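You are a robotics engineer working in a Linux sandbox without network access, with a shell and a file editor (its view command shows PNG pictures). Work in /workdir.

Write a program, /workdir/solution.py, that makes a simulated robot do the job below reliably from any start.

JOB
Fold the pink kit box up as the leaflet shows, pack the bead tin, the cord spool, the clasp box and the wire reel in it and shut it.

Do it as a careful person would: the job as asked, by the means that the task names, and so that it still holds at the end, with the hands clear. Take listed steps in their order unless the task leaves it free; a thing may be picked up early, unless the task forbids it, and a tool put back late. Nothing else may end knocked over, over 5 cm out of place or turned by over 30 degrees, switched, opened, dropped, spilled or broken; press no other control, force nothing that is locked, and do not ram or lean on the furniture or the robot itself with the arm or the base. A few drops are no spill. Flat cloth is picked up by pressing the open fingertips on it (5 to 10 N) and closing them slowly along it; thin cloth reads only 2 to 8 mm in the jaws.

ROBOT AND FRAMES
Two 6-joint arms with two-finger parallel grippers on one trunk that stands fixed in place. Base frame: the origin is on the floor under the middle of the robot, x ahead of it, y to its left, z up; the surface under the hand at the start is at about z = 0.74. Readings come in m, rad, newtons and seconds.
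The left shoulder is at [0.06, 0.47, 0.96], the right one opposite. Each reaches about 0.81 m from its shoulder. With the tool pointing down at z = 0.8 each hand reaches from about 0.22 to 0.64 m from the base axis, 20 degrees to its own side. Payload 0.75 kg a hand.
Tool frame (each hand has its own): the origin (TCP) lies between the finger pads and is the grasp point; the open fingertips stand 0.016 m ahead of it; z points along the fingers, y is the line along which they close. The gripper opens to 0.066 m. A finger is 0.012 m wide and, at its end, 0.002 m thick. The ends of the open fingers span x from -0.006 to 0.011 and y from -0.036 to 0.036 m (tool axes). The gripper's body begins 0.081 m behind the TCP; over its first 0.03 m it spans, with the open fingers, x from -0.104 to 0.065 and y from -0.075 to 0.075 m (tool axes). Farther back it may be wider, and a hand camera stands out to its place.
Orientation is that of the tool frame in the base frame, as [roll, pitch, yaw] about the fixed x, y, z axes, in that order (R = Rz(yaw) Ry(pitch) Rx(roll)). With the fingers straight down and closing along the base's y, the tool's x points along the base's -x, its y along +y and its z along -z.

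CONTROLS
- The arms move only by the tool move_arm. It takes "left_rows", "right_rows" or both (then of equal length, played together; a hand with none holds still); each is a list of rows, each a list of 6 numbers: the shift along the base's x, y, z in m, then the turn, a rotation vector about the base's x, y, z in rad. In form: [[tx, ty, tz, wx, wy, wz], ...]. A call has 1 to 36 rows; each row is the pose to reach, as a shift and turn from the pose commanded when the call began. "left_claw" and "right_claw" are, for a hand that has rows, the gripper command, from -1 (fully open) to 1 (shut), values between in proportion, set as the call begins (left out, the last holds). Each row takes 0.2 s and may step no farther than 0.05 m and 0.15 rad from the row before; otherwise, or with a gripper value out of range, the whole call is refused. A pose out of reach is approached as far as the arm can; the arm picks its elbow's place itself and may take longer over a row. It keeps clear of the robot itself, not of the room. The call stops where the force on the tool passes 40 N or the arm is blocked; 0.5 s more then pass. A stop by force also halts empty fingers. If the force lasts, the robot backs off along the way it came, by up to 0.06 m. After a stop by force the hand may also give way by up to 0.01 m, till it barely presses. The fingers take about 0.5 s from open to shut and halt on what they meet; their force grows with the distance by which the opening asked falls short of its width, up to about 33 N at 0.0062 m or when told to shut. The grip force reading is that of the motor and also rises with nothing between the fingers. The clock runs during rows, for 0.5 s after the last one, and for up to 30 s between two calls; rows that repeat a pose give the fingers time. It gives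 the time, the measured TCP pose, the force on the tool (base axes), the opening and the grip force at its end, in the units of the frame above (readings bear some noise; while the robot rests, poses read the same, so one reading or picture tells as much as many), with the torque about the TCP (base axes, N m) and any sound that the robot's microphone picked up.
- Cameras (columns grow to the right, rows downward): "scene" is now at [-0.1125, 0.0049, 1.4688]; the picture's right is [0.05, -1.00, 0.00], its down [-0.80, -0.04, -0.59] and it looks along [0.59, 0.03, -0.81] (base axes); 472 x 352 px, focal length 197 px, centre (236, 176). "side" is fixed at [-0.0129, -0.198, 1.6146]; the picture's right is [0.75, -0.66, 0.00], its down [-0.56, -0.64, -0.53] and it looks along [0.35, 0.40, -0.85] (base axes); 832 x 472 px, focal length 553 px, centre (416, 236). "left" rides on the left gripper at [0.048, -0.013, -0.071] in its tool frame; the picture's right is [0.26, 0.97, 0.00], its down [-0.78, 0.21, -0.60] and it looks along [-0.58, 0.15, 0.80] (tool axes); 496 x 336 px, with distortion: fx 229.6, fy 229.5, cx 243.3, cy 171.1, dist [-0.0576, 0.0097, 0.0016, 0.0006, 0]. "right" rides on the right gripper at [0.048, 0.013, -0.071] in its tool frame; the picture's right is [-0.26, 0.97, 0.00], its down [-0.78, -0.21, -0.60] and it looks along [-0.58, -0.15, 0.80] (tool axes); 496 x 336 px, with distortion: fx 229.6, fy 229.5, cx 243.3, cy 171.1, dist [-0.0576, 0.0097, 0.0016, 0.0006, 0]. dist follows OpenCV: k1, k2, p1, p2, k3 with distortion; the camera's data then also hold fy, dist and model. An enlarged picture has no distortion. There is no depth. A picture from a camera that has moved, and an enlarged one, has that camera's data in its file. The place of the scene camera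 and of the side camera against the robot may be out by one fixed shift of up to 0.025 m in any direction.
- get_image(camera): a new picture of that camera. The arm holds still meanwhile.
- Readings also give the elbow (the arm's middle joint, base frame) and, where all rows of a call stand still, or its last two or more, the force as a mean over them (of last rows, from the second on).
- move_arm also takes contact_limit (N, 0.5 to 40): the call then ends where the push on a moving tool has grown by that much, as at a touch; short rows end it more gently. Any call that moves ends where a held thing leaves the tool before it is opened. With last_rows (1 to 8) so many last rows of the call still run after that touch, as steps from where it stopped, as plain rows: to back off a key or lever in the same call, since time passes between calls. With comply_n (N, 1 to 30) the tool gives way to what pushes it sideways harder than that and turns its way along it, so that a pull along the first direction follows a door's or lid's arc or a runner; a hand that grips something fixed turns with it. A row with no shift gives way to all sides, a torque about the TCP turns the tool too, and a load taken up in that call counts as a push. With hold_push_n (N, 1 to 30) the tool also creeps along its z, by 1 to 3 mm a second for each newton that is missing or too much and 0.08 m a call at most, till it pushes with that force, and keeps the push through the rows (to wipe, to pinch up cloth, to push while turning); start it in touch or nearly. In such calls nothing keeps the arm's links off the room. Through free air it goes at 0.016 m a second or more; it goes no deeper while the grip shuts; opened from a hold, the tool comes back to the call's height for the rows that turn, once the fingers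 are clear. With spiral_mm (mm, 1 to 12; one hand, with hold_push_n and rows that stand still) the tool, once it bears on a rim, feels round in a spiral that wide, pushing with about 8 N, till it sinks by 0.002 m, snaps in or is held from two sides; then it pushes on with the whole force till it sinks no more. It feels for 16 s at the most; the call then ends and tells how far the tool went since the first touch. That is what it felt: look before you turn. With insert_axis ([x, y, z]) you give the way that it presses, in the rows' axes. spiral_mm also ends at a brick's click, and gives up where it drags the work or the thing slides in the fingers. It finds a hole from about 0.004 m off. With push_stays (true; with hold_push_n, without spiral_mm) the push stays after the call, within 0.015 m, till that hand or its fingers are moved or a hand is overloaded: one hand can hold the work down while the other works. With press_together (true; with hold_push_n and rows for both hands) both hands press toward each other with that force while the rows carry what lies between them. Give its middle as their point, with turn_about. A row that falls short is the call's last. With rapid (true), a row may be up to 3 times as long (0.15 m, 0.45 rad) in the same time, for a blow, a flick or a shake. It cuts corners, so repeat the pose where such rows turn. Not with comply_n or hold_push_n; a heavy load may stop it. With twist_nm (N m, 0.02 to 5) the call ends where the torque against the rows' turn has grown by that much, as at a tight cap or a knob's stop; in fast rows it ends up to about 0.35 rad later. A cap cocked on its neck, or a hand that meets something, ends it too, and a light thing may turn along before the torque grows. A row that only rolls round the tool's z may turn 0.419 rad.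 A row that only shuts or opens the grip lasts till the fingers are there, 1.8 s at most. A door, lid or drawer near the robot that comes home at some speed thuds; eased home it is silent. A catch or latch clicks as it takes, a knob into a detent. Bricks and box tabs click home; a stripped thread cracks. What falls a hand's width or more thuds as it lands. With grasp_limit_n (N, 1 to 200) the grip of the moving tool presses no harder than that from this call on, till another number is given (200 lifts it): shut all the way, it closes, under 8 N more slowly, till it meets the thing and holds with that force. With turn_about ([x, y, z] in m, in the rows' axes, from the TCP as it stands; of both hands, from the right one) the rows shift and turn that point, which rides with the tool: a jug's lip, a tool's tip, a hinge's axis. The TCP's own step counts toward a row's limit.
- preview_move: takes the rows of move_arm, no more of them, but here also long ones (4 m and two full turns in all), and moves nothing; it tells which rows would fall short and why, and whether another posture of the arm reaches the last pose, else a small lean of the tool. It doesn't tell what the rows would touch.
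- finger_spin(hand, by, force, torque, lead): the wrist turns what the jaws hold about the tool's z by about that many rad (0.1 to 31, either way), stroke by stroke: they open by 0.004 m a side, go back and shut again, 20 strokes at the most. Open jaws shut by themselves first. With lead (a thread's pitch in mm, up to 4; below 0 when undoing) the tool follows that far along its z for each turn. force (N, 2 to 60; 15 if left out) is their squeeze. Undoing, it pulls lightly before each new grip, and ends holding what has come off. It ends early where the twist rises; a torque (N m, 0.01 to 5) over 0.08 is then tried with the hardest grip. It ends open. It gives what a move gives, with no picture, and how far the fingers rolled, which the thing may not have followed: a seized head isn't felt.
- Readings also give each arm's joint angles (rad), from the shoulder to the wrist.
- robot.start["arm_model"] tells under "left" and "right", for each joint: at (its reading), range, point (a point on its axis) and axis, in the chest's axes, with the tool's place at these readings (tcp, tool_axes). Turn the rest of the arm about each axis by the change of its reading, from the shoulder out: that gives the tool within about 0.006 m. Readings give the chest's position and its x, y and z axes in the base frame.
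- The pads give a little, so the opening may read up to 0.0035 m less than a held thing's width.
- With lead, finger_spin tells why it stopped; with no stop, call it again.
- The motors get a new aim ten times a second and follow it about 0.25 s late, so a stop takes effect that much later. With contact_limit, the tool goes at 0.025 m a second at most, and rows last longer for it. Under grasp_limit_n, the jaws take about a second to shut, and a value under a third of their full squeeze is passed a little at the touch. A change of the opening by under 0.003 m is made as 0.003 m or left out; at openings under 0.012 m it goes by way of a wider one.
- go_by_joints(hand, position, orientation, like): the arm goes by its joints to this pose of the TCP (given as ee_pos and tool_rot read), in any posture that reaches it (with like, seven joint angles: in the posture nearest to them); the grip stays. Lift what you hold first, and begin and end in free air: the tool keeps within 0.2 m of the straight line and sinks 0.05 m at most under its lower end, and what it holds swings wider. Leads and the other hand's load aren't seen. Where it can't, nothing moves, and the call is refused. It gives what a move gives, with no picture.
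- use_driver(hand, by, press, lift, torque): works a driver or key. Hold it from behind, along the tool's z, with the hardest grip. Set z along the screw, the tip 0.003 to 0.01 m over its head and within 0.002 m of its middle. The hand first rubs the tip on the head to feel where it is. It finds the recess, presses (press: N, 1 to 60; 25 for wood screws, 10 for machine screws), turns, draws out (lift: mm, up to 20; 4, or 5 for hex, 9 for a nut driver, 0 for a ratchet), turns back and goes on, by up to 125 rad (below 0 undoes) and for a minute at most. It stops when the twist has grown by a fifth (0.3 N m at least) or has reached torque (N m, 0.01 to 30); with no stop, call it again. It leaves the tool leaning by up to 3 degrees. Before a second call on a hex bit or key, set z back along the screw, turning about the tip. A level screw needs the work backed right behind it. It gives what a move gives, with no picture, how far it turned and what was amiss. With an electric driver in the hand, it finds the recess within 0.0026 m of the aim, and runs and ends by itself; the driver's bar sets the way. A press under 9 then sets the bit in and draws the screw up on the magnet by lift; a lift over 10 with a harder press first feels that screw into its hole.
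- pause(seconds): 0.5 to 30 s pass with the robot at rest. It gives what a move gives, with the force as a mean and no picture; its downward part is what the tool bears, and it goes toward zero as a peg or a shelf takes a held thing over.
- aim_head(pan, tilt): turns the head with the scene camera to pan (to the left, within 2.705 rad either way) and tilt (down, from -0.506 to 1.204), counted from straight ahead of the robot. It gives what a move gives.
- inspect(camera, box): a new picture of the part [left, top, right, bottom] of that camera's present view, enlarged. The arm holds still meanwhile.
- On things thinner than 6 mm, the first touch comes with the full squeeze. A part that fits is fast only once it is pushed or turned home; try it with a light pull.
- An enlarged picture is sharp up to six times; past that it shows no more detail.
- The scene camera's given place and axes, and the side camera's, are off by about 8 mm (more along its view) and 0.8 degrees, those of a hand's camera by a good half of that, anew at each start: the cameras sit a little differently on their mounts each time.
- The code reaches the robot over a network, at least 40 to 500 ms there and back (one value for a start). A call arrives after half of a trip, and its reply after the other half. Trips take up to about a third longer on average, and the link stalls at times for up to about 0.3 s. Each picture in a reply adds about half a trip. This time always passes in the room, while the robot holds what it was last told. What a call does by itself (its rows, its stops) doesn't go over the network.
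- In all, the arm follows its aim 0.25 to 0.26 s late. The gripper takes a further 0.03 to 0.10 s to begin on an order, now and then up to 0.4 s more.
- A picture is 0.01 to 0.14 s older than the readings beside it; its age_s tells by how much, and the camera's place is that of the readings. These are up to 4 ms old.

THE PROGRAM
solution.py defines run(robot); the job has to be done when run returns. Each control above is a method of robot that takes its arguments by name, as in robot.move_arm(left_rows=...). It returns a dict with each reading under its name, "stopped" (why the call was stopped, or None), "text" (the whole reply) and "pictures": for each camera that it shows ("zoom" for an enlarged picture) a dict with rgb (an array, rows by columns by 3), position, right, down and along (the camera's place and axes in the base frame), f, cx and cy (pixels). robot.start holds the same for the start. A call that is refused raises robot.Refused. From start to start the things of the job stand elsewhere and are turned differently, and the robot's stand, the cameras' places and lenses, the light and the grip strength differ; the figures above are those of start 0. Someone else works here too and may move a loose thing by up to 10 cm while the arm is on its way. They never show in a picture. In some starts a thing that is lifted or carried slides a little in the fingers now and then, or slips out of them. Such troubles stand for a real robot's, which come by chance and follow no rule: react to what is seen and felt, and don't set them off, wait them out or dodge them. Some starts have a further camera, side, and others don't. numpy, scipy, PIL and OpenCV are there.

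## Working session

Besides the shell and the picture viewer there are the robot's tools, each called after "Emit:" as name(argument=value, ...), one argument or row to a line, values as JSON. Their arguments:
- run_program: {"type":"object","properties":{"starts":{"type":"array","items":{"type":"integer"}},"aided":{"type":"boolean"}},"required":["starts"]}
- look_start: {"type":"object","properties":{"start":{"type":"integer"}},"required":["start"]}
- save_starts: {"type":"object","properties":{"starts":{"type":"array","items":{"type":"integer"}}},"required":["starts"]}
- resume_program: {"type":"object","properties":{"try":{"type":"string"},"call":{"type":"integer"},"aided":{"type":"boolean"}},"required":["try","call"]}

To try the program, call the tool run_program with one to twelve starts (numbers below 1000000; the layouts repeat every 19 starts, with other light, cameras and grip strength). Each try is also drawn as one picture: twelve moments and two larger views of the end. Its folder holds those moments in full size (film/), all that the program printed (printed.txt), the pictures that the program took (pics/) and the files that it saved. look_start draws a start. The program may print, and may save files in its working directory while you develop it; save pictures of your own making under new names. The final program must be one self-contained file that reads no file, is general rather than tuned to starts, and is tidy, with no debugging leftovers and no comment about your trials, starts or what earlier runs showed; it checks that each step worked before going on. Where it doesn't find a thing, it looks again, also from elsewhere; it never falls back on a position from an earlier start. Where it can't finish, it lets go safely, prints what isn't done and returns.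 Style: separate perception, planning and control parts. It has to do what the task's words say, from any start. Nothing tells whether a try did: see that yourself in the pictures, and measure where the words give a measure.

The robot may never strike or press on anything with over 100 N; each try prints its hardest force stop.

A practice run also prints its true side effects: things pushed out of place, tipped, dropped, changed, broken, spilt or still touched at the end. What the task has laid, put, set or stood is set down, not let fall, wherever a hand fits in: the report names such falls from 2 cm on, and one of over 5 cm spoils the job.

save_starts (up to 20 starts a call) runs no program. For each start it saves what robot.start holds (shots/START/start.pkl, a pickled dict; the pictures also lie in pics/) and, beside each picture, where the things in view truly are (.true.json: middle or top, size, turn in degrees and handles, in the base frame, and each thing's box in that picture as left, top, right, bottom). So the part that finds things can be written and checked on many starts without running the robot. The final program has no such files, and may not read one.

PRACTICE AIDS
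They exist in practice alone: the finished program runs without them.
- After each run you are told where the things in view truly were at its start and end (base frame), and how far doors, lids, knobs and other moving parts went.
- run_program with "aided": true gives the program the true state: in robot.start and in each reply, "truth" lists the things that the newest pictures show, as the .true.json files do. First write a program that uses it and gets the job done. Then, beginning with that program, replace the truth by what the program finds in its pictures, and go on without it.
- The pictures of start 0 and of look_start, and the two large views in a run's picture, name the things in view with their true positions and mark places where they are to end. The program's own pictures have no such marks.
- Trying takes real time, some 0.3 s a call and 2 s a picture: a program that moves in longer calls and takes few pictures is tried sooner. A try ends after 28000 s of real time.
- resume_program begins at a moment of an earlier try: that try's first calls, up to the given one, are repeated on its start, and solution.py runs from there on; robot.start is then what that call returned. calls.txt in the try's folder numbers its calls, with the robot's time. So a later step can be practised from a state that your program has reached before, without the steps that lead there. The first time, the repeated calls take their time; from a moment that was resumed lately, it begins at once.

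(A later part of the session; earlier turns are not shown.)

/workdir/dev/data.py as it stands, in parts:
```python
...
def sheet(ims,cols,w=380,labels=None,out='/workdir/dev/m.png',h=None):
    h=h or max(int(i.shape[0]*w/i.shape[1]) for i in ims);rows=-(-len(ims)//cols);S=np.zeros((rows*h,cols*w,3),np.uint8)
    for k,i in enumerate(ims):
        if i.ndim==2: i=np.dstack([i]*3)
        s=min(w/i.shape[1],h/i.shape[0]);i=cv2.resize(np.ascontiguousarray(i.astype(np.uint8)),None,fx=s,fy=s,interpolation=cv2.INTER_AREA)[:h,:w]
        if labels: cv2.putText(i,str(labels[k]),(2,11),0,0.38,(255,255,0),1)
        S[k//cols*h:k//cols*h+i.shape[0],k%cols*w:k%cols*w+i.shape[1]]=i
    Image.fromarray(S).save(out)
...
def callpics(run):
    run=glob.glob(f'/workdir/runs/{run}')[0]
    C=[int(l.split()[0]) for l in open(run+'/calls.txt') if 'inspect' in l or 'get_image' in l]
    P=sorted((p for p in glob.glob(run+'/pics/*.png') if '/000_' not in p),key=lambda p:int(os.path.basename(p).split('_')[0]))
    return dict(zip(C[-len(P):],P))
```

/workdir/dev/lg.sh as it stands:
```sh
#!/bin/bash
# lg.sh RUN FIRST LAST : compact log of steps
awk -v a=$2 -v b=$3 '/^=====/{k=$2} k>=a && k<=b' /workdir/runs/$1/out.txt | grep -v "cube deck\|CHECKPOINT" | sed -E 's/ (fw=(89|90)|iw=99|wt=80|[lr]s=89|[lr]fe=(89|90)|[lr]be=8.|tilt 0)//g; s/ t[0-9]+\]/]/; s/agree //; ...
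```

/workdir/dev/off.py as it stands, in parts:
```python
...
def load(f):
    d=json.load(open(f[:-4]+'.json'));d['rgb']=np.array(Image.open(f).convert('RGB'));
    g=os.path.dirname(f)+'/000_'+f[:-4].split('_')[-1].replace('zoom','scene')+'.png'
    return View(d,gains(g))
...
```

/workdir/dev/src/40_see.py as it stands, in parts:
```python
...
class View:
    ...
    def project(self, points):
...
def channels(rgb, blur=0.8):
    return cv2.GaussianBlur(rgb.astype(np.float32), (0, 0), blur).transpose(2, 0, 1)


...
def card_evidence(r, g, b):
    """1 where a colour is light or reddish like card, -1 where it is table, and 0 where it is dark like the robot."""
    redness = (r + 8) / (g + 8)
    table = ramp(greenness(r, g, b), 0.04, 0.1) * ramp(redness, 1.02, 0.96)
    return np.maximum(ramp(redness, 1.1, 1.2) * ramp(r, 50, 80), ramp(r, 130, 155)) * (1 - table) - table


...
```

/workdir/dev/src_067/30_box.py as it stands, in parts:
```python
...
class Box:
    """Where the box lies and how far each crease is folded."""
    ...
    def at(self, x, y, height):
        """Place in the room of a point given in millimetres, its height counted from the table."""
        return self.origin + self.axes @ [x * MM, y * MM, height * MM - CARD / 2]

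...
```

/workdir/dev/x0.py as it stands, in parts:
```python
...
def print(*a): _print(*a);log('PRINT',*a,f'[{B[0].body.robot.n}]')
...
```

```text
start 10: the program ran to its end; ended at 1363 s after 603 calls; force stops 0; side effects: none; picture: runs/079_start10/film.png
truly, at the start (base frame, m): pink kit box middle [0.28, 0.178, 0.741], turned -92.0 degrees; bead tin middle [0.354, -0.004, 0.759], turned 81.0 degrees; pink kit box inside top [0.281, 0.178, 0.743], turned -92.0 degrees; cord spool middle [0.341, -0.083, 0.759], turned 81.0 degrees; clasp box middle [0.42, -0.096, 0.759], turned 81.0 degrees; wire reel middle [0.433, -0.017, 0.758], turned 81.0 degrees; goods board middle [0.387, -0.05, 0.745], turned 81.0 degrees; pink kit box right back ear middle [0.37, 0.065, 0.741], turned to 0.0 degrees (shut 90.0, open 0.0); pink kit box right side middle [0.276, 0.068, 0.741], turned to 0.0 degrees (shut 90.0, open 0.0); pink kit box right lid wing middle [0.464, 0.072, 0.741], turned to 0.0 degrees (shut 90.0, open 0.0); pink kit box back wall middle [0.375, 0.175, 0.741], turned to -0.0 degrees (shut 90.0, open 0.0); pink kit box right front ear middle [0.178, 0.072, 0.741], turned to -0.0 degrees (shut 90.0, open 0.0); pink kit box front wall middle [0.184, 0.182, 0.741], turned to -0.0 degrees (shut 90.0, open 0.0); pink kit box left side middle [0.284, 0.288, 0.741], turned to 0.0 degrees (shut 90.0, open 0.0); pink kit box left back ear middle [0.378, 0.285, 0.741], turned to 0.0 degrees (shut 90.0, open 0.0); pink kit box wall top middle [0.157, 0.183, 0.741], turned to -0.0 degrees (shut 90.0, open 0.0)
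truly, at the end (base frame, m): pink kit box middle [0.333, 0.145, 0.741], turned 1.0 degrees; bead tin middle [0.3, 0.176, 0.752], turned 173.0 degrees; pink kit box inside top [0.333, 0.147, 0.743], turned 1.0 degrees; cord spool middle [0.304, 0.121, 0.752], turned 174.0 degrees; clasp box middle [0.367, 0.125, 0.752], turned 90.0 degrees; wire reel middle [0.369, 0.179, 0.751], turned 172.0 degrees; pink kit box left back ear middle [0.272, 0.213, 0.765], turned to 89.4 degrees (shut 90.0, open 0.0); pink kit box back wall middle [0.332, 0.218, 0.765], turned to 87.3 degrees (shut 90.0, open 0.0); pink kit box lid middle [0.333, 0.153, 0.789], turned to 92.6 degrees (shut 90.0, open 0.0); pink kit box right back ear middle [0.392, 0.215, 0.765], turned to 89.5 degrees (shut 90.0, open 0.0); pink kit box left lid wing middle [0.251, 0.148, 0.771], turned to 88.0 degrees (shut 90.0, open 0.0); pink kit box left side middle [0.247, 0.143, 0.765], turned to 89.2 degrees (shut 90.0, open 0.0); pink kit box right lid wing middle [0.416, 0.152, 0.771], turned to 89.5 degrees (shut 90.0, open 0.0); pink kit box right side middle [0.42, 0.147, 0.765], turned to 89.2 degrees (shut 90.0, open 0.0); pink kit box wall top middle [0.335, 0.077, 0.789], turned to 81.1 degrees (shut 90.0, open 0.0); pink kit box lid flap middle [0.335, 0.085, 0.77], turned to 85.5 degrees (shut 90.0, open 0.0)
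truly, parts that move: pink kit box right back ear turns from 90 (shut) to 0 (open) degrees: 0 at the start, -31.8 to 154.5 on the way, 89.5 at the end; pink kit box right side turns from 90 (shut) to 0 (open) degrees: 0 at the start, 0 to 147.6 on the way, 89.2 at the end; pink kit box right lid wing turns from 90 (shut) to 0 (open) degrees: 0 at the start, 0 to 153.5 on the way, 89.5 at the end; pink kit box back wall turns from 90 (shut) to 0 (open) degrees: -0 at the start, -0.9 to 90.6 on the way, 87.3 at the end; pink kit box right front ear turns from 90 (shut) to 0 (open) degrees: -0 at the start, -31.8 to 155.3 on the way, 89.6 at the end; pink kit box front wall turns from 90 (shut) to 0 (open) degrees: -0 at the start, -0 to 91.6 on the way, 89.5 at the end; pink kit box left side turns from 90 (shut) to 0 (open) degrees: 0 at the start, 0 to 144.4 on the way, 89.2 at the end; pink kit box left back ear turns from 90 (shut) to 0 (open) degrees: 0 at the start, -23 to 150.9 on the way, 89.4 at the end
Trouble trying to measure the left arm: too few pictures agree
Trouble trying to fold the lid's flap up: the front wall was missed
DONE

start 12: the program ran to its end; ended at 1038 s after 545 calls; force stops 0; side effects: none; picture: runs/079_start12/film.png
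truly, at the start (base frame, m): pink kit box middle [0.344, 0.076, 0.741], turned -74.0 degrees; bead tin middle [0.42, -0.151, 0.759], turned 10.0 degrees; pink kit box inside top [0.345, 0.076, 0.743], turned -74.0 degrees; cord spool middle [0.341, -0.165, 0.759], turned 10.0 degrees; clasp box middle [0.354, -0.244, 0.759], turned 10.0 degrees; wire reel middle [0.433, -0.23, 0.758], turned 10.0 degrees; pink kit box back wall middle [0.435, 0.102, 0.741], turned to -0.0 degrees (shut 90.0, open 0.0); pink kit box front wall middle [0.252, 0.05, 0.741], turned to -0.0 degrees (shut 90.0, open 0.0); pink kit box right side middle [0.374, -0.03, 0.741], turned to 0.0 degrees (shut 90.0, open 0.0); pink kit box left side middle [0.313, 0.182, 0.741], turned to 0.0 degrees (shut 90.0, open 0.0); pink kit box wall top middle [0.226, 0.042, 0.741], turned to -0.0 degrees (shut 90.0, open 0.0); pink kit box right back ear middle [0.465, -0.004, 0.741], turned to 0.0 degrees (shut 90.0, open 0.0); goods board middle [0.387, -0.198, 0.745], turned 10.0 degrees; pink kit box right front ear middle [0.28, -0.057, 0.741], turned to -0.0 degrees (shut 90.0, open 0.0); pink kit box left back ear middle [0.404, 0.208, 0.741], turned to 0.0 degrees (shut 90.0, open 0.0); pink kit box inner wall middle [0.201, 0.035, 0.741], turned to 0.0 degrees (shut 90.0, open 0.0)
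truly, at the end (base frame, m): pink kit box middle [0.34, 0.02, 0.741], turned -1.0 degrees; bead tin middle [0.307, 0.053, 0.752], turned 100.0 degrees; pink kit box inside top [0.34, 0.022, 0.743], turned -1.0 degrees; cord spool middle [0.376, 0.049, 0.752], turned 100.0 degrees; clasp box middle [0.372, -0.003, 0.752], turned 89.0 degrees; wire reel middle [0.308, 0.002, 0.751], turned 101.0 degrees; pink kit box left back ear middle [0.281, 0.09, 0.765], turned to 89.4 degrees (shut 90.0, open 0.0); pink kit box back wall middle [0.341, 0.093, 0.765], turned to 87.2 degrees (shut 90.0, open 0.0); pink kit box right back ear middle [0.402, 0.087, 0.765], turned to 89.4 degrees (shut 90.0, open 0.0); pink kit box left lid wing middle [0.257, 0.026, 0.771], turned to 87.8 degrees (shut 90.0, open 0.0); pink kit box lid middle [0.34, 0.027, 0.789], turned to 92.3 degrees (shut 90.0, open 0.0); pink kit box left side middle [0.253, 0.022, 0.765], turned to 89.2 degrees (shut 90.0, open 0.0); kit box leaflet middle [0.502, 0.527, 0.873], turned -88.0 degrees; goods board middle [0.375, -0.21, 0.745], turned 11.0 degrees; pink kit box right lid wing middle [0.423, 0.022, 0.771], turned to 87.6 degrees (shut 90.0, open 0.0); pink kit box right side middle [0.427, 0.018, 0.765], turned to 89.2 degrees (shut 90.0, open 0.0)
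truly, parts that move: pink kit box back wall turns from 90 (shut) to 0 (open) degrees: -0 at the start, -2.1 to 90.6 on the way, 87.2 at the end; pink kit box front wall turns from 90 (shut) to 0 (open) degrees: -0 at the start, -0 to 90.9 on the way, 89.4 at the end; pink kit box right side turns from 90 (shut) to 0 (open) degrees: 0 at the start, 0 to 147.8 on the way, 89.2 at the end; pink kit box left side turns from 90 (shut) to 0 (open) degrees: 0 at the start, -0.5 to 146.6 on the way, 89.2 at the end; pink kit box wall top turns from 90 (shut) to 0 (open) degrees: -0 at the start, -0.1 to 98.5 on the way, 82.3 at the end; pink kit box right back ear turns from 90 (shut) to 0 (open) degrees: 0 at the start, -32.8 to 150.9 on the way, 89.4 at the end; pink kit box right front ear turns from 90 (shut) to 0 (open) degrees: -0 at the start, -32.8 to 157.2 on the way, 89.6 at the end; pink kit box left back ear turns from 90 (shut) to 0 (open) degrees: 0 at the start, -27.9 to 145.2 on the way, 89.4 at the end
DONE

start 16: the program ran to its end; ended at 734 s after 355 calls; force stops 0; side effects: kit board was pushed out of place; picture: runs/079_start16/film.png
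truly, at the start (base frame, m): pink kit box middle [0.384, 0.142, 0.741], turned -75.0 degrees; bead tin middle [0.421, -0.189, 0.759], turned -128.0 degrees; pink kit box inside top [0.386, 0.142, 0.743], turned -75.0 degrees; cord spool middle [0.469, -0.126, 0.759], turned -128.0 degrees; clasp box middle [0.406, -0.077, 0.759], turned -128.0 degrees; wire reel middle [0.357, -0.14, 0.758], turned -128.0 degrees; goods board middle [0.413, -0.133, 0.745], turned -128.0 degrees; pink kit box front wall middle [0.292, 0.117, 0.741], turned to -0.0 degrees (shut 90.0, open 0.0); pink kit box right front ear middle [0.319, 0.01, 0.741], turned to -0.0 degrees (shut 90.0, open 0.0); pink kit box wall top middle [0.266, 0.11, 0.741], turned to -0.0 degrees (shut 90.0, open 0.0); pink kit box left front ear middle [0.261, 0.222, 0.741], turned to -0.0 degrees (shut 90.0, open 0.0); pink kit box inner wall middle [0.241, 0.103, 0.741], turned to 0.0 degrees (shut 90.0, open 0.0); pink kit box left side middle [0.355, 0.248, 0.741], turned to 0.0 degrees (shut 90.0, open 0.0); pink kit box right side middle [0.413, 0.036, 0.741], turned to 0.0 degrees (shut 90.0, open 0.0); pink kit box back wall middle [0.476, 0.167, 0.741], turned to -0.0 degrees (shut 90.0, open 0.0); pink kit box left back ear middle [0.446, 0.273, 0.741], turned to 0.0 degrees (shut 90.0, open 0.0)
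truly, at the end (base frame, m): pink kit box middle [0.375, -0.006, 0.742], turned -92.0 degrees; bead tin middle [0.409, -0.437, 0.759], turned -128.0 degrees; pink kit box inside top [0.376, -0.006, 0.743], turned -92.0 degrees; cord spool middle [0.458, -0.374, 0.759], turned -128.0 degrees; clasp box middle [0.395, -0.325, 0.759], turned -128.0 degrees; wire reel middle [0.346, -0.388, 0.758], turned -128.0 degrees; goods board middle [0.402, -0.381, 0.745], turned -128.0 degrees; pink kit box right side middle [0.372, -0.097, 0.765], turned to 79.2 degrees (shut 90.0, open 0.0); pink kit box right front ear middle [0.306, -0.067, 0.77], turned to 93.1 degrees (shut 90.0, open 0.0); pink kit box left side middle [0.377, 0.084, 0.765], turned to 80.4 degrees (shut 90.0, open 0.0); pink kit box left front ear middle [0.309, 0.057, 0.77], turned to 91.5 degrees (shut 90.0, open 0.0); pink kit box right back ear middle [0.441, -0.073, 0.77], turned to 90.0 degrees (shut 90.0, open 0.0)
truly, parts that move: pink kit box front wall turns from 90 (shut) to 0 (open) degrees: -0 at the start, -0 to 1.2 on the way, 0.3 at the end; pink kit box right front ear turns from 90 (shut) to 0 (open) degrees: -0 at the start, -36.3 to 159.2 on the way, 93.1 at the end; pink kit box wall top turns from 90 (shut) to 0 (open) degrees: -0 at the start, -0 to -0 on the way, -0 at the end; pink kit box left front ear turns from 90 (shut) to 0 (open) degrees: -0 at the start, -27.9 to 156 on the way, 91.5 at the end; pink kit box inner wall turns from 90 (shut) to 0 (open) degrees: 0 at the start, 0 to 0 on the way, 0 at the end; pink kit box left side turns from 90 (shut) to 0 (open) degrees: 0 at the start, -0.3 to 146.5 on the way, 80.4 at the end; pink kit box right side turns from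 90 (shut) to 0 (open) degrees: 0 at the start, 0 to 148.6 on the way, 79.2 at the end; pink kit box back wall turns from 90 (shut) to 0 (open) degrees: -0 at the start, -0.7 to 1.3 on the way, -0.3 at the end
Trouble trying to fold the right side up: the box slipped
Trouble trying to fold the front wall up: a move was cut short: out of reach
Trouble trying to fold the front wall up: a move was cut short: out of reach
Trouble trying to fold the front wall up: a move was cut short: out of reach
Trouble trying to fold the front wall up: a move was cut short: out of reach
NOT DONE fold the front wall up

start 17: the program ran to its end; ended at 1107 s after 579 calls; force stops 0; side effects: none; picture: runs/079_start17/film.png
truly, at the start (base frame, m): pink kit box middle [0.297, 0.116, 0.741], turned -114.0 degrees; bead tin middle [0.377, -0.111, 0.759], turned 38.0 degrees; pink kit box inside top [0.298, 0.116, 0.743], turned -114.0 degrees; cord spool middle [0.313, -0.16, 0.759], turned 38.0 degrees; clasp box middle [0.362, -0.224, 0.759], turned 38.0 degrees; wire reel middle [0.426, -0.175, 0.758], turned 38.0 degrees; goods board middle [0.37, -0.168, 0.745], turned 38.0 degrees; pink kit box back wall middle [0.384, 0.078, 0.741], turned to -0.0 degrees (shut 90.0, open 0.0); pink kit box right back ear middle [0.339, -0.022, 0.741], turned to 0.0 degrees (shut 90.0, open 0.0); pink kit box right side middle [0.252, 0.015, 0.741], turned to 0.0 degrees (shut 90.0, open 0.0); pink kit box lid middle [0.466, 0.042, 0.741], turned to -0.0 degrees (shut 90.0, open 0.0); pink kit box right lid wing middle [0.429, -0.051, 0.741], turned to 0.0 degrees (shut 90.0, open 0.0); pink kit box left back ear middle [0.427, 0.179, 0.741], turned to 0.0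 degrees (shut 90.0, open 0.0); pink kit box left side middle [0.341, 0.217, 0.741], turned to 0.0 degrees (shut 90.0, open 0.0); pink kit box front wall middle [0.209, 0.155, 0.741], turned to -0.0 degrees (shut 90.0, open 0.0); pink kit box left lid wing middle [0.509, 0.132, 0.741], turned to 0.0 degrees (shut 90.0, open 0.0)
truly, at the end (base frame, m): pink kit box middle [0.342, 0.023, 0.741], turned 0.0 degrees; bead tin middle [0.311, 0.054, 0.752], turned 129.0 degrees; pink kit box inside top [0.342, 0.024, 0.743], turned 0.0 degrees; cord spool middle [0.377, 0.06, 0.752], turned 128.0 degrees; clasp box middle [0.379, 0.002, 0.752], turned 89.0 degrees; wire reel middle [0.307, -0.001, 0.751], turned 129.0 degrees; pink kit box left back ear middle [0.282, 0.091, 0.765], turned to 89.5 degrees (shut 90.0, open 0.0); pink kit box back wall middle [0.342, 0.095, 0.765], turned to 87.3 degrees (shut 90.0, open 0.0); pink kit box right back ear middle [0.402, 0.092, 0.765], turned to 89.5 degrees (shut 90.0, open 0.0); pink kit box lid middle [0.342, 0.03, 0.788], turned to 93.0 degrees (shut 90.0, open 0.0); pink kit box left lid wing middle [0.26, 0.026, 0.77], turned to 88.9 degrees (shut 90.0, open 0.0); pink kit box left side middle [0.256, 0.022, 0.765], turned to 89.2 degrees (shut 90.0, open 0.0); pink kit box right lid wing middle [0.425, 0.028, 0.77], turned to 87.6 degrees (shut 90.0, open 0.0); pink kit box right side middle [0.429, 0.023, 0.765], turned to 89.2 degrees (shut 90.0, open 0.0); pink kit box wall top middle [0.343, -0.046, 0.789], turned to 85.1 degrees (shut 90.0, open 0.0); pink kit box lid flap middle [0.343, -0.038, 0.769], turned to 85.2 degrees (shut 90.0, open 0.0)
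truly, parts that move: pink kit box back wall turns from 90 (shut) to 0 (open) degrees: -0 at the start, -0.9 to 90.6 on the way, 87.3 at the end; pink kit box right back ear turns from 90 (shut) to 0 (open) degrees: 0 at the start, -30.4 to 156.5 on the way, 89.5 at the end; pink kit box right side turns from 90 (shut) to 0 (open) degrees: 0 at the start, 0 to 147.3 on the way, 89.2 at the end; pink kit box lid turns from 90 (shut) to 0 (open) degrees: -0 at the start, -0.1 to 93 on the way, 93 at the end; pink kit box right lid wing turns from 90 (shut) to 0 (open) degrees: 0 at the start, 0 to 149.8 on the way, 87.6 at the end; pink kit box left back ear turns from 90 (shut) to 0 (open) degrees: 0 at the start, -26.5 to 152.1 on the way, 89.5 at the end; pink kit box left side turns from 90 (shut) to 0 (open) degrees: 0 at the start, -0.1 to 145.7 on the way, 89.2 at the end; pink kit box front wall turns from 90 (shut) to 0 (open) degrees: -0 at the start, -0 to 91.7 on the way, 89.5 at the end
DONE

start 128: the program ran to its end; ended at 1178 s after 609 calls; force stops 0; side effects: none; picture: runs/079_start128/film.png
truly, at the start (base frame, m): pink kit box middle [0.297, 0.018, 0.741], turned -119.0 degrees; bead tin middle [0.348, -0.287, 0.759], turned 155.0 degrees; pink kit box inside top [0.298, 0.017, 0.743], turned -119.0 degrees; cord spool middle [0.42, -0.321, 0.759], turned 155.0 degrees; clasp box middle [0.454, -0.249, 0.759], turned 155.0 degrees; wire reel middle [0.382, -0.215, 0.758], turned 155.0 degrees; goods board middle [0.401, -0.268, 0.745], turned 155.0 degrees; pink kit box front wall middle [0.213, 0.064, 0.741], turned to -0.0 degrees (shut 90.0, open 0.0); pink kit box back wall middle [0.38, -0.027, 0.741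], turned to -0.0 degrees (shut 90.0, open 0.0); pink kit box right side middle [0.244, -0.079, 0.741], turned to 0.0 degrees (shut 90.0, open 0.0); pink kit box left side middle [0.349, 0.115, 0.741], turned to 0.0 degrees (shut 90.0, open 0.0); pink kit box wall top middle [0.189, 0.077, 0.741], turned to -0.0 degrees (shut 90.0, open 0.0); pink kit box right lid wing middle [0.414, -0.159, 0.741], turned to 0.0 degrees (shut 90.0, open 0.0); pink kit box right front ear middle [0.158, -0.032, 0.741], turned to -0.0 degrees (shut 90.0, open 0.0); pink kit box right back ear middle [0.327, -0.124, 0.741], turned to 0.0 degrees (shut 90.0, open 0.0); pink kit box inner wall middle [0.166, 0.089, 0.741], turned to -0.0 degrees (shut 90.0, open 0.0)
truly, at the end (base frame, m): pink kit box middle [0.346, 0.016, 0.741], turned -1.0 degrees; bead tin middle [0.314, -0.003, 0.752], turned -114.0 degrees; pink kit box inside top [0.346, 0.018, 0.743], turned -1.0 degrees; cord spool middle [0.381, -0.008, 0.752], turned -114.0 degrees; clasp box middle [0.38, 0.052, 0.752], turned -90.0 degrees; wire reel middle [0.313, 0.051, 0.751], turned -114.0 degrees; pink kit box left back ear middle [0.287, 0.086, 0.765], turned to 89.5 degrees (shut 90.0, open 0.0); pink kit box back wall middle [0.347, 0.089, 0.765], turned to 87.3 degrees (shut 90.0, open 0.0); pink kit box left lid wing middle [0.264, 0.022, 0.77], turned to 89.5 degrees (shut 90.0, open 0.0); pink kit box right back ear middle [0.408, 0.084, 0.765], turned to 89.6 degrees (shut 90.0, open 0.0); pink kit box left side middle [0.259, 0.018, 0.765], turned to 89.2 degrees (shut 90.0, open 0.0); pink kit box lid middle [0.346, 0.024, 0.788], turned to 93.0 degrees (shut 90.0, open 0.0); goods board middle [0.403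, -0.276, 0.745], turned 156.0 degrees; pink kit box right lid wing middle [0.429, 0.02, 0.77], turned to 88.5 degrees (shut 90.0, open 0.0); pink kit box right side middle [0.433, 0.015, 0.765], turned to 89.2 degrees (shut 90.0, open 0.0); pink kit box left front ear middle [0.288, -0.051, 0.765], turned to 89.6 degrees (shut 90.0, open 0.0)
truly, parts that move: pink kit box front wall turns from 90 (shut) to 0 (open) degrees: -0 at the start, -0 to 91.2 on the way, 89.4 at the end; pink kit box back wall turns from 90 (shut) to 0 (open) degrees: -0 at the start, -1.6 to 90.6 on the way, 87.3 at the end; pink kit box right side turns from 90 (shut) to 0 (open) degrees: 0 at the start, 0 to 146.2 on the way, 89.2 at the end; pink kit box left side turns from 90 (shut) to 0 (open) degrees: 0 at the start, -0.4 to 146.2 on the way, 89.2 at the end; pink kit box wall top turns from 90 (shut) to 0 (open) degrees: -0 at the start, -0 to 97.8 on the way, 82.5 at the end; pink kit box right lid wing turns from 90 (shut) to 0 (open) degrees: 0 at the start, 0 to 152 on the way, 88.5 at the end; pink kit box right front ear turns from 90 (shut) to 0 (open) degrees: -0 at the start, -27.9 to 152.3 on the way, 89.6 at the end; pink kit box right back ear turns from 90 (shut) to 0 (open) degrees: 0 at the start, -27.9 to 152.9 on the way, 89.6 at the end
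Trouble trying to measure the left arm: too few pictures agree
DONE

start 120: the program ran to its end; ended at 670 s after 336 calls; force stops 0; side effects: kit board was pushed out of place; picture: runs/079_start120/film.png
truly, at the start (base frame, m): pink kit box middle [0.392, 0.145, 0.741], turned -69.0 degrees; bead tin middle [0.339, -0.089, 0.759], turned 126.0 degrees; pink kit box inside top [0.393, 0.145, 0.743], turned -69.0 degrees; cord spool middle [0.386, -0.154, 0.759], turned 126.0 degrees; clasp box middle [0.451, -0.107, 0.759], turned 126.0 degrees; wire reel middle [0.404, -0.042, 0.758], turned 126.0 degrees; pink kit box left side middle [0.353, 0.248, 0.741], turned to 0.0 degrees (shut 90.0, open 0.0); pink kit box front wall middle [0.303, 0.111, 0.741], turned to -0.0 degrees (shut 90.0, open 0.0); pink kit box back wall middle [0.481, 0.178, 0.741], turned to -0.0 degrees (shut 90.0, open 0.0); pink kit box left front ear middle [0.262, 0.214, 0.741], turned to -0.0 degrees (shut 90.0, open 0.0); pink kit box wall top middle [0.277, 0.102, 0.741], turned to -0.0 degrees (shut 90.0, open 0.0); pink kit box left back ear middle [0.442, 0.281, 0.741], turned to 0.0 degrees (shut 90.0, open 0.0); pink kit box right side middle [0.43, 0.041, 0.741], turned to 0.0 degrees (shut 90.0, open 0.0); pink kit box inner wall middle [0.253, 0.093, 0.741], turned to 0.0 degrees (shut 90.0, open 0.0); pink kit box right front ear middle [0.339, 0.007, 0.741], turned to -0.0 degrees (shut 90.0, open 0.0); goods board middle [0.395, -0.098, 0.745], turned 126.0 degrees
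truly, at the end (base frame, m): pink kit box middle [0.38, 0.006, 0.742], turned -93.0 degrees; bead tin middle [0.338, -0.379, 0.759], turned 125.0 degrees; pink kit box inside top [0.382, 0.006, 0.743], turned -93.0 degrees; cord spool middle [0.384, -0.444, 0.759], turned 125.0 degrees; clasp box middle [0.449, -0.398, 0.759], turned 125.0 degrees; wire reel middle [0.403, -0.333, 0.758], turned 125.0 degrees; goods board middle [0.394, -0.388, 0.745], turned 125.0 degrees; kit box leaflet middle [0.59, 0.581, 0.873], turned -105.0 degrees; pink kit box left side middle [0.385, 0.093, 0.765], turned to 88.9 degrees (shut 90.0, open 0.0); pink kit box left front ear middle [0.315, 0.068, 0.766], turned to 89.6 degrees (shut 90.0, open 0.0); pink kit box right side middle [0.376, -0.081, 0.765], turned to 88.9 degrees (shut 90.0, open 0.0); pink kit box right front ear middle [0.309, -0.048, 0.766], turned to 89.6 degrees (shut 90.0, open 0.0)
truly, parts that move: pink kit box left side turns from 90 (shut) to 0 (open) degrees: 0 at the start, -0.1 to 148.5 on the way, 88.9 at the end; pink kit box front wall turns from 90 (shut) to 0 (open) degrees: -0 at the start, -0 to 92.5 on the way, 89.5 at the end; pink kit box back wall turns from 90 (shut) to 0 (open) degrees: -0 at the start, -0.4 to 1.5 on the way, 0 at the end; pink kit box left front ear turns from 90 (shut) to 0 (open) degrees: -0 at the start, -35.4 to 155.9 on the way, 89.6 at the end; pink kit box wall top turns from 90 (shut) to 0 (open) degrees: -0 at the start, -0 to 98.8 on the way, 80.5 at the end; pink kit box left back ear turns from 90 (shut) to 0 (open) degrees: 0 at the start, -35.4 to 149.2 on the way, 87.5 at the end; pink kit box right side turns from 90 (shut) to 0 (open) degrees: 0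 at the start, 0 to 148.3 on the way, 88.9 at the end; pink kit box inner wall turns from 90 (shut) to 0 (open) degrees: 0 at the start, 0 to 100 on the way, 98.5 at the end
Trouble trying to roll the inner wall over and lock it: the rolled front wall has sprung back
Trouble trying to roll the inner wall over and lock it: the rolled front wall has sprung back
Trouble trying to roll the inner wall over and lock it: the rolled front wall has sprung back
NOT DONE roll the inner wall over and lock it

start 108: the program ran to its end; ended at 1043 s after 582 calls; force stops 0; side effects: none; picture: runs/079_start108/film.png
truly, at the start (base frame, m): pink kit box middle [0.322, 0.128, 0.741], turned -63.0 degrees; bead tin middle [0.384, -0.129, 0.759], turned 108.0 degrees; pink kit box inside top [0.324, 0.129, 0.743], turned -63.0 degrees; cord spool middle [0.408, -0.205, 0.759], turned 108.0 degrees; clasp box middle [0.484, -0.181, 0.759], turned 108.0 degrees; wire reel middle [0.46, -0.105, 0.758], turned 108.0 degrees; pink kit box right side middle [0.373, 0.03, 0.741], turned to 0.0 degrees (shut 90.0, open 0.0); pink kit box front wall middle [0.238, 0.085, 0.741], turned to -0.0 degrees (shut 90.0, open 0.0); goods board middle [0.434, -0.155, 0.745], turned 108.0 degrees; pink kit box back wall middle [0.407, 0.171, 0.741], turned to -0.0 degrees (shut 90.0, open 0.0); pink kit box wall top middle [0.214, 0.073, 0.741], turned to -0.0 degrees (shut 90.0, open 0.0); pink kit box right front ear middle [0.286, -0.014, 0.741], turned to -0.0 degrees (shut 90.0, open 0.0); pink kit box right back ear middle [0.457, 0.073, 0.741], turned to 0.0 degrees (shut 90.0, open 0.0); pink kit box left side middle [0.272, 0.226, 0.741], turned to 0.0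 degrees (shut 90.0, open 0.0); pink kit box inner wall middle [0.19, 0.061, 0.741], turned to -0.0 degrees (shut 90.0, open 0.0); pink kit box left front ear middle [0.186, 0.182, 0.741], turned to -0.0 degrees (shut 90.0, open 0.0)
truly, at the end (base frame, m): pink kit box middle [0.336, 0.04, 0.741], turned -1.0 degrees; bead tin middle [0.37, 0.071, 0.752], turned -166.0 degrees; pink kit box inside top [0.336, 0.041, 0.743], turned -1.0 degrees; cord spool middle [0.373, 0.018, 0.752], turned -164.0 degrees; clasp box middle [0.305, 0.021, 0.752], turned -90.0 degrees; wire reel middle [0.299, 0.074, 0.751], turned -165.0 degrees; pink kit box left back ear middle [0.277, 0.109, 0.765], turned to 89.4 degrees (shut 90.0, open 0.0); pink kit box back wall middle [0.337, 0.112, 0.765], turned to 87.3 degrees (shut 90.0, open 0.0); pink kit box right back ear middle [0.397, 0.107, 0.765], turned to 89.4 degrees (shut 90.0, open 0.0); pink kit box lid middle [0.336, 0.047, 0.788], turned to 92.9 degrees (shut 90.0, open 0.0); pink kit box left lid wing middle [0.254, 0.045, 0.77], turned to 89.3 degrees (shut 90.0, open 0.0); pink kit box left side middle [0.25, 0.041, 0.765], turned to 89.2 degrees (shut 90.0, open 0.0); pink kit box right lid wing middle [0.419, 0.043, 0.771], turned to 88.7 degrees (shut 90.0, open 0.0); pink kit box right side middle [0.423, 0.038, 0.765], turned to 89.8 degrees (shut 90.0, open 0.0); pink kit box wall top middle [0.335, -0.029, 0.789], turned to 83.7 degrees (shut 90.0, open 0.0); pink kit box lid flap middle [0.336, -0.021, 0.769], turned to 86.5 degrees (shut 90.0, open 0.0)
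truly, parts that move: pink kit box right side turns from 90 (shut) to 0 (open) degrees: 0 at the start, 0 to 149.8 on the way, 89.8 at the end; pink kit box front wall turns from 90 (shut) to 0 (open) degrees: -0 at the start, -0 to 90.9 on the way, 89.4 at the end; pink kit box back wall turns from 90 (shut) to 0 (open) degrees: -0 at the start, -0.9 to 90.6 on the way, 87.3 at the end; pink kit box wall top turns from 90 (shut) to 0 (open) degrees: -0 at the start, -0.1 to 97.7 on the way, 83.7 at the end; pink kit box right front ear turns from 90 (shut) to 0 (open) degrees: -0 at the start, -40.9 to 159.8 on the way, 89.6 at the end; pink kit box right back ear turns from 90 (shut) to 0 (open) degrees: 0 at the start, -40.8 to 154.6 on the way, 89.4 at the end; pink kit box left side turns from 90 (shut) to 0 (open) degrees: 0 at the start, -0.3 to 147.2 on the way, 89.2 at the end; pink kit box inner wall turns from 90 (shut) to 0 (open) degrees: -0 at the start, -0 to 102.2 on the way, 95.6 at the end
DONE
```

```bash
cd /workdir; cp -r dev/src dev/src_079; dev/lg.sh 079_start16 11 11 260 | head -12; echo; dev/lg.sh 079_start120 11 12 130 | head -24
```

```text
===== 11 fold the front wall up [277]
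box 417 -8 -0.5 0.88 err [ 1.3 -0.1] 0.1 [279] lfe=92 ls=82 rbe=90 rfe=94 rs=82
grip left 2.2 [281]
 >> 285 right hand out of reach, approached as far as the arm can: row 6 (row 6: the arm would meet the robot's body; short by 0.007 m and 0.0 rad)
PRINT Trouble trying to fold the front wall up: a move was cut short: out of reach [285]
box 418 -5 -2.6 0.88 fw:7 err [ 1.3 -0.1] -0.0 [294] lfe=92 ls=83 rfe=93 rs=82
box 418 -5 -2.6 0.88 err [ 1.3 -0.1] -0.2 [296] lfe=92 ls=83 rbe=90 rfe=93 rs=82
grip left 2.2 [298]
 >> 302 right hand out of reach, approached as far as the arm can: row 1 (row 1: the arm would meet the robot's body; short by 0.005 m and 0.0 rad)
PRINT Trouble trying to fold the front wall up: a move was cut short: out of reach [302]
box 415 -10 -3.4 0.88 fw:7 err [ 1.4 -0.1] 0.1 [311] lfe=92 ls=80 rfe=93 rs=82
box 415 -10 -3.6 0.88 err [ 1.2 -0.2] -0.1 [313] lfe=92 ls=80 rbe=90 rfe=93 rs=82

===== 11 fold the front wall up [258]
box 372 -10 -0.2 0.79 err [ 2.5 -0.5] 0.3 [260] lfe=91 ls=81 rbe=91 rfe=95 rs=82
grip left 2.1 [262]
box 368 1 -2.2 0.76 err [1. 0.2] -0.4 [272] bw=2 lfe=91 ls=79 rbe=91 rfe=95 rs=82 tilt 3
press left z7.3
box 370 0 -3.0 0.78 fw:3 err [ 1.9 -0.2] -0.5 [277] fw=9 lfe=91 ls=79 rbe=91 rfe=95 rs=82 wt=2
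box 370 1 -2.9 0.84 fw:51 err [ 1.9 -0.3] 0.3 [284] fw=51 iw=1 lfe=91 ls=79 rbe=91 rfe=95 rs=82 wt=1
===== 12 roll the inner wall over and lock it [284]
box 370 1 -2.7 0.84 err [ 1.8 -0.3] 0.4 [286] fw=51 iw=1 lfe=91 ls=79 rbe=91 rfe=95 rs=82 wt=1
box 371 -0 -3.0 0.70 err [ 1.6 -1.1] -0.1 [294] fw=51 iw=1 lfe=91 ls=88 rbe=91 rfe=95 rs=88 wt=1
press left z7.4
box 371 -1 -2.8 0.87 fw:51 ls:84 rs:88 err [ 1.6 -1.6] 0.1 [299] fw=51 iw=1 lfe=91 ls=88 rbe=91 rfe=95 rs=88 wt=1
grip right 21.1 [308]
 >> 310 heard: click, click
box 372 0 -2.6 0.85 fw:57 err [ 2.2 -0.4] 0.1 [315] iw=98 rbe=91
PRINT Trouble trying to roll the inner wall over and lock it: the rolled front wall has sprung back [315]
box 372 0 -2.6 0.85 fw:57 err [ 2.2 -0.4] 0.2 [322]
PRINT Trouble trying to roll the inner wall over and lock it: the rolled front wall has sprung back [322]
box 372 0 -2.6 0.85 fw:57 err [ 2.2 -0.4] 0.2 [329]
PRINT Trouble trying to roll the inner wall over and lock it: the rolled front wall has sprung back [329]
box 372 0 -2.6 0.85 fw:57 err [ 2.2 -0.4] 0.2 [336]
PRINT NOT DONE roll the inner wall over and lock it [336]
```

```bash
cd /workdir; sed -n 1,62p dev/src/40_see.py; sed -n 1,92p dev/src/45_see_box.py; cat dev/off.py | cut -c1-200
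```

```text
# ======================================================================== perception: cameras and the flat blank

TABLE_COLOUR = np.array([118, 138, 110])


class View:
    """A picture, in balanced colours, with its camera's lens and pose."""

    def __init__(self, picture, gains):
        self.rgb = np.asarray(picture["rgb"], np.float32) * gains
        self.focal = np.array([picture["f"], picture.get("fy", picture["f"])], float)
        self.centre = np.array([picture["cx"], picture["cy"]], float)
        self.distortion = np.array(picture["dist"], float) if picture.get("dist") is not None else None
        u, _, v = np.linalg.svd(np.column_stack([picture["right"], picture["down"], picture["along"]]))
        self.axes, self.position = u @ v, np.array(picture["position"], float)

    def rays(self, pixels):
        """Directions in the camera's own axes."""
        flat = (np.asarray(pixels, float).reshape(-1, 2) - self.centre) / self.focal
        if self.distortion is not None and len(flat):
            flat = cv2.undistortPoints(flat[:, None], np.eye(3), self.distortion)[:, 0]
        return np.column_stack([flat, np.ones(len(flat))])

    def project(self, points):
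        seen = (np.asarray(points) - self.position) @ self.axes
        flat = seen[..., :2] / np.maximum(seen[..., 2:], 1e-3)
        if self.distortion is not None:
            k1, k2, p1, p2 = self.distortion[:4]
            r2 = np.minimum((flat ** 2).sum(-1, keepdims=True), 4)
            flat = flat * (1 + k1 * r2 + k2 * r2 ** 2 + 2 * (flat @ [p2, p1])[..., None]) + r2 * [p2, p1]
        return flat * self.focal + self.centre

    def pixel_size(self, point):
        return np.linalg.norm(point - self.position) / self.focal[0]

    def from_above(self, image, centre, halves, pitch, height):
        """An image of this view laid on a level plane, rows along x and columns along y, with the grid's points."""
        x, y = np.meshgrid(*(np.arange(middle - half, middle + half, pitch) for middle, half in zip(centre, halves)),
                           indexing="ij")
        grid = np.dstack([x, y, np.full_like(x, height)])
        pixels = (self.project(grid) - 0.5).astype(np.float32)
        return cv2.remap(np.float32(image), pixels[..., 0], pixels[..., 1], cv2.INTER_LINEAR), grid


def channels(rgb, blur=0.8):
    return cv2.GaussianBlur(rgb.astype(np.float32), (0, 0), blur).transpose(2, 0, 1)


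def greenness(r, g, b):
    """About 0.17 on the table, 0 on grey things and below that on card, whatever the light's colour."""
    return np.log(g + 8) - np.log((r + 8) * (b + 8)) / 2


def colour_gains(picture):
    """Factors that give the table its usual colour in a camera's pictures."""
    colours = channels(np.asarray(picture["rgb"]), 1.5)
    table = (greenness(*colours) > 0.09) & (colours[1] > 50)
    return np.float32(TABLE_COLOUR / np.median(colours[:, table], axis=1) if table.mean() > 0.01 else 1)


def ramp(values, none, full):
    return np.clip((values - none) / (full - none), 0, 1)
# ======================================================================== perception: the folded box, board and goods

SLABS = {name: np.vstack([panel.corners + EZ * CARD / 2, panel.corners - EZ * CARD / 2])
         for name, panel in PANELS.items()}
# Bands of radii in millimetres on a round good's top: where its colour is, and two where it is not.
BANDS = {"bead tin": ((13.3, 15.7), (10, 12), (17, 19)), "cord spool": ((13, 19), (0, 11), (21, 24)),
         "wire reel": ((14.5, 21), (0, 12), (23, 26))}


def silhouette(view, solids):
    """How much of each pixel is covered by convex solids, given by their corners."""
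    rows, columns = view.rgb.shape[:2]
    mask = np.zeros((2 * rows, 2 * columns), np.uint8)
    for corners in solids:
        pixels = np.clip(2 * view.project(corners) - 0.5, -1e5, 1e5)
        cv2.fillConvexPoly(mask, cv2.convexHull(np.int32(np.round(16 * pixels))), 255, cv2.LINE_AA, 4)
    return cv2.resize(cv2.erode(mask, None), (columns, rows), interpolation=cv2.INTER_AREA) / np.float32(255)


def box_solids(box):
    return [box.on(name, slab) for name, slab in SLABS.items()]


def block(place, length, width, height):
    corners = np.array(list(itertools.product((-length / 2, length / 2), (-width / 2, width / 2), (0, height))))
    return corners @ turn(EZ * place.yaw).T + [*place.xy, place.foot]


def board_solid(place):
    return block(place, 2 * BOARD_HALF, 2 * BOARD_HALF, BOARD_TOP - TABLE)


def outline_agreement(view, solids, evidence):
    """1 if the evidence is positive just inside the solids' outline and negative just outside, and 0 if it is alike."""
    mask = silhouette(view, solids)
    kernel = np.ones((2 * int(8 * MM / view.pixel_size(solids[0][0])) + 1,) * 2)
    inner, outer = (np.vdot(band, evidence) / (np.vdot(band, np.abs(evidence)) + 0.05 * band.sum() + 1)
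                    for band in (mask - cv2.erode(mask, kernel), cv2.dilate(mask, kernel) - mask))
    return (inner - outer) / 2


def climb(score, x, steps):
    """Pattern search for the highest score near x."""
    best = score(x)
    for step in steps:
        for _ in range(12):
            start = x
            for move in [*np.eye(len(x)) * step, *np.eye(len(x)) * -step, None]:
                trial = x + (x - start if move is None else move)
                value = score(trial)
                if value > best:
                    x, best = trial, value
            if x is start:
                break
    return x


def fit_box(view, guess, creases):
    """The box's place and the angles of some creases, from its outline against the table, and how well that agrees.

    What the outline does not show stays as it was guessed.
    """
    evidence = card_evidence(*channels(view.rgb))
    pixel_area = (view.pixel_size(guess.origin) / MM) ** 2
    units = np.r_[MM, MM, 0.4 * DEG, [0.4 * DEG if name in ("back wall", "lid") else DEG for name in creases]]
    start = np.r_[guess.x, guess.y, guess.yaw, [guess.angles[name] for name in creases]]

    def box_of(x):
        values = start + x * units
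        return Box(*values[:3], guess.angles | dict(zip(creases, values[3:])))

    def score(x):
        cover = np.vdot(silhouette(view, box_solids(box_of(x))), evidence)
        return pixel_area * cover - 25 * np.log1p(np.abs(x) / 4).sum()
    near = climb(score, np.zeros(len(start)), (16, 4))
    tried = itertools.product(np.arange(0, 110, 2 + 3 * len(creases)) * DEG, repeat=len(creases))
    far = max((np.r_[near[:3], (angles - start[3:]) / units[3:]] for angles in tried), key=score)
    box = box_of(max((climb(score, x, (8, 3, 1, 0.4)) for x in (near, far)), key=score))
    return box, outline_agreement(view, box_solids(box), evidence)


def ear_angle(view, box, ear):
    """How far an ear of a standing side is folded, from the flutes that show along its upper edge."""
    green, panel = channels(view.rgb, 0.6)[1], PANELS[ear]
    flutes = cv2.GaussianBlur(np.abs(green - cv2.medianBlur(green, 5)), (0, 0), 1.5 * MM / view.pixel_size(box.origin))
    edge = panel.pivot + MM * (np.outer(np.arange(10, 42, 2), panel.outward) + 21 * np.sign(panel.pivot[1]) * EY)

    def score(angle):
        pixels = view.project(box.folded({ear: angle}).on(ear, edge)) - 0.5
        return np.sqrt(map_coordinates(flutes, pixels.T[::-1], order=1)).mean()
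    return max(np.arange(-40, 130, 2) * DEG, key=score)

import glob,json,pickle,sys,os
from PIL import Image
exec(''.join(open(f).read() for f in sorted(glob.glob('/workdir/dev/src/*.py'))))
np.set_printoptions(precision=2,suppress=True,linewidth=170)
def load(f):
    d=json.load(open(f[:-4]+'.json'));d['rgb']=np.array(Image.open(f).convert('RGB'));
    g=os.path.dirname(f)+'/000_'+f[:-4].split('_')[-1].replace('zoom','scene')+'.png'
    return View(d,gains(g))
def gains(g): return colour_gains({'rgb':np.array(Image.open(g).convert('RGB'))})
```

```bash
cd /workdir; sed -n 63,76p dev/src/40_see.py; cat > dev/fits.py <<'E'
exec(open('/workdir/dev/data.py').read())
_P={}
def fit_rec(run,n):
    d=pickle.load(open(f'/workdir/runs/{run}/fit_{n:03d}.pkl','rb'))
    if run not in _P: _P[run]=callpics(run)
    v=load(_P[run][n]);v.axes,v.position=d['axes'],d['position'];g=d['guess']['d']
    return v,Box(g['x'],g['y'],g['yaw'],g['angles']),d['creases'],d['truth']
E
cat > /tmp/t.py <<'E'
exec(open('/workdir/dev/fits.py').read())
ims=[]
for run,n in (('079_start120',315),('075_start18',309)):
    v,g,c,t=fit_rec(run,n);e=card_evidence(*channels(v.rgb))
    p=v.project(g.at(-73,0,24)).astype(int);print(v.rgb[p[1]-3:p[1]+3,p[0]-20:p[0]+20].mean((0,1)))
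    p=v.project(g.at(-90,0,0)).astype(int);print(v.rgb[p[1]-3:p[1]+3,p[0]-20:p[0]+20].mean((0,1)))
    ims+=[np.clip(v.rgb,0,255).astype(np.uint8),np.repeat(np.uint8(127+127*np.clip(e,-1,1))[...,None],3,2)]
sheet(ims,4,280,['']*4)
E
python3 /tmp/t.py
```

```text
def card_evidence(r, g, b):
    """1 where a colour is light or reddish like card, -1 where it is table, and 0 where it is dark like the robot."""
    redness = (r + 8) / (g + 8)
    table = ramp(greenness(r, g, b), 0.04, 0.1) * ramp(redness, 1.02, 0.96)
    return np.maximum(ramp(redness, 1.1, 1.2) * ramp(r, 50, 80), ramp(r, 130, 155)) * (1 - table) - table


def find_blank(view):
    """Rough place of the flat blank, from its shape as seen from above, or None."""
    pitch = 5 * MM
    evidence, grid = view.from_above(card_evidence(*channels(view.rgb)), (0.4, 0.0), (0.6, 0.8), pitch, FLOOR)
    in_reach = (np.abs(grid[..., :2] - [0.37, 0]) < [0.22, 0.45]).all(-1)
[132.94  80.07  78.53]
[ 98.25 112.42  91.99]
[112.6   74.27  69.57]
[101.62 117.51  96.3 ]
```

View /workdir/dev/m.png

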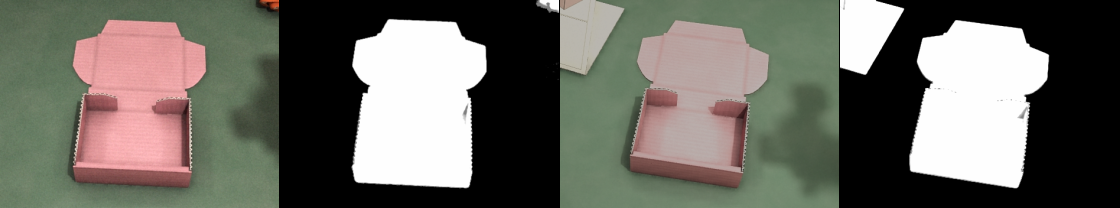

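```bash
cd /workdir; grep -n heard dev/src/*.py | cut -c1-110; dev/lg.sh 079_start10 13 13 120 | head -14; grep -h "clearance" runs/079_start*/out.txt | awk '{k=$4" "$5" "$6" "$9; if(!(k in m)||$3<m[k])m[k]=$3} END{for(k in m)print m[k],k}' | sort -n | cut -c1-110 | head -24
```

```text
dev/src/60_control.py:72:        self.heard = ""
dev/src/60_control.py:78:        self.heard += reply["text"].lower()
dev/src/75_fold.py:240:    body.heard = ""
dev/src/75_fold.py:245:        if body.heard.count("click") >= 2:
===== 13 fold the lid's flap up [333]
box 376 -8 -2.4 0.89 err [-0. 0.6] -0.0 [335] iw=102 rbe=91 wt=76
grip left 0.0 [337]
PRINT Trouble trying to fold the lid's flap up: the front wall was missed [337]
box 376 -8 -2.4 0.90 lf:2 err [-0. 0.9] -0.0 [344]
box 376 -9 -2.6 0.90 err [-0. 0.2] -0.2 [346] iw=102 rbe=91 wt=76
grip left 8.5 [348]
box 311 26 -25.0 0.74 err [ 3.1 -0.3] 0.0 [358] rbe=91 tilt 2
press left z7.9
box 311 26 -26.0 0.88 lf:32 err [0.3 0.3] -0.6 [363] iw=102 l=2 lf=14 rbe=91
box 310 29 -27.2 0.89 lf:57 err [0.5 0.8] -0.3 [373] iw=102 rbe=91 wt=77
-21 right cube deck-20 raise_wall<raise_front<work<run
-16 right cube deck-20 grip<g<set_down<get_under
-16 right cube deck-20 hover<hold_down<get_under<raise_wall
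-16 right cube deck-20 press<g<hold_down<get_under
-16 right cube deck-20 set_down<get_under<raise_wall<raise_front
-14 right cube deck-20 get_under<raise_wall<raise_front<work
-12 right cube deck-20 grip<g<let_go<work
-12 right cube deck-20 let_go<work<run<_run_code
-12 right cube deck-20 park<let_go<work<run
-9 left cube deck-20 grip<g<lift_by_ear<get_under
-9 left cube deck-20 grip<g<set_down<get_under
-9 left cube deck-20 lift_by_ear<get_under<fold_side<work
-9 left cube deck-20 line_up<lift_by_ear<get_under<fold_side
-9 left cube deck-20 set_down<get_under<fold_side<work
-3 right rail deck-20 crease<fold_ears<work<run
1 left rail deck-20 crease<fold_ears<work<run
```

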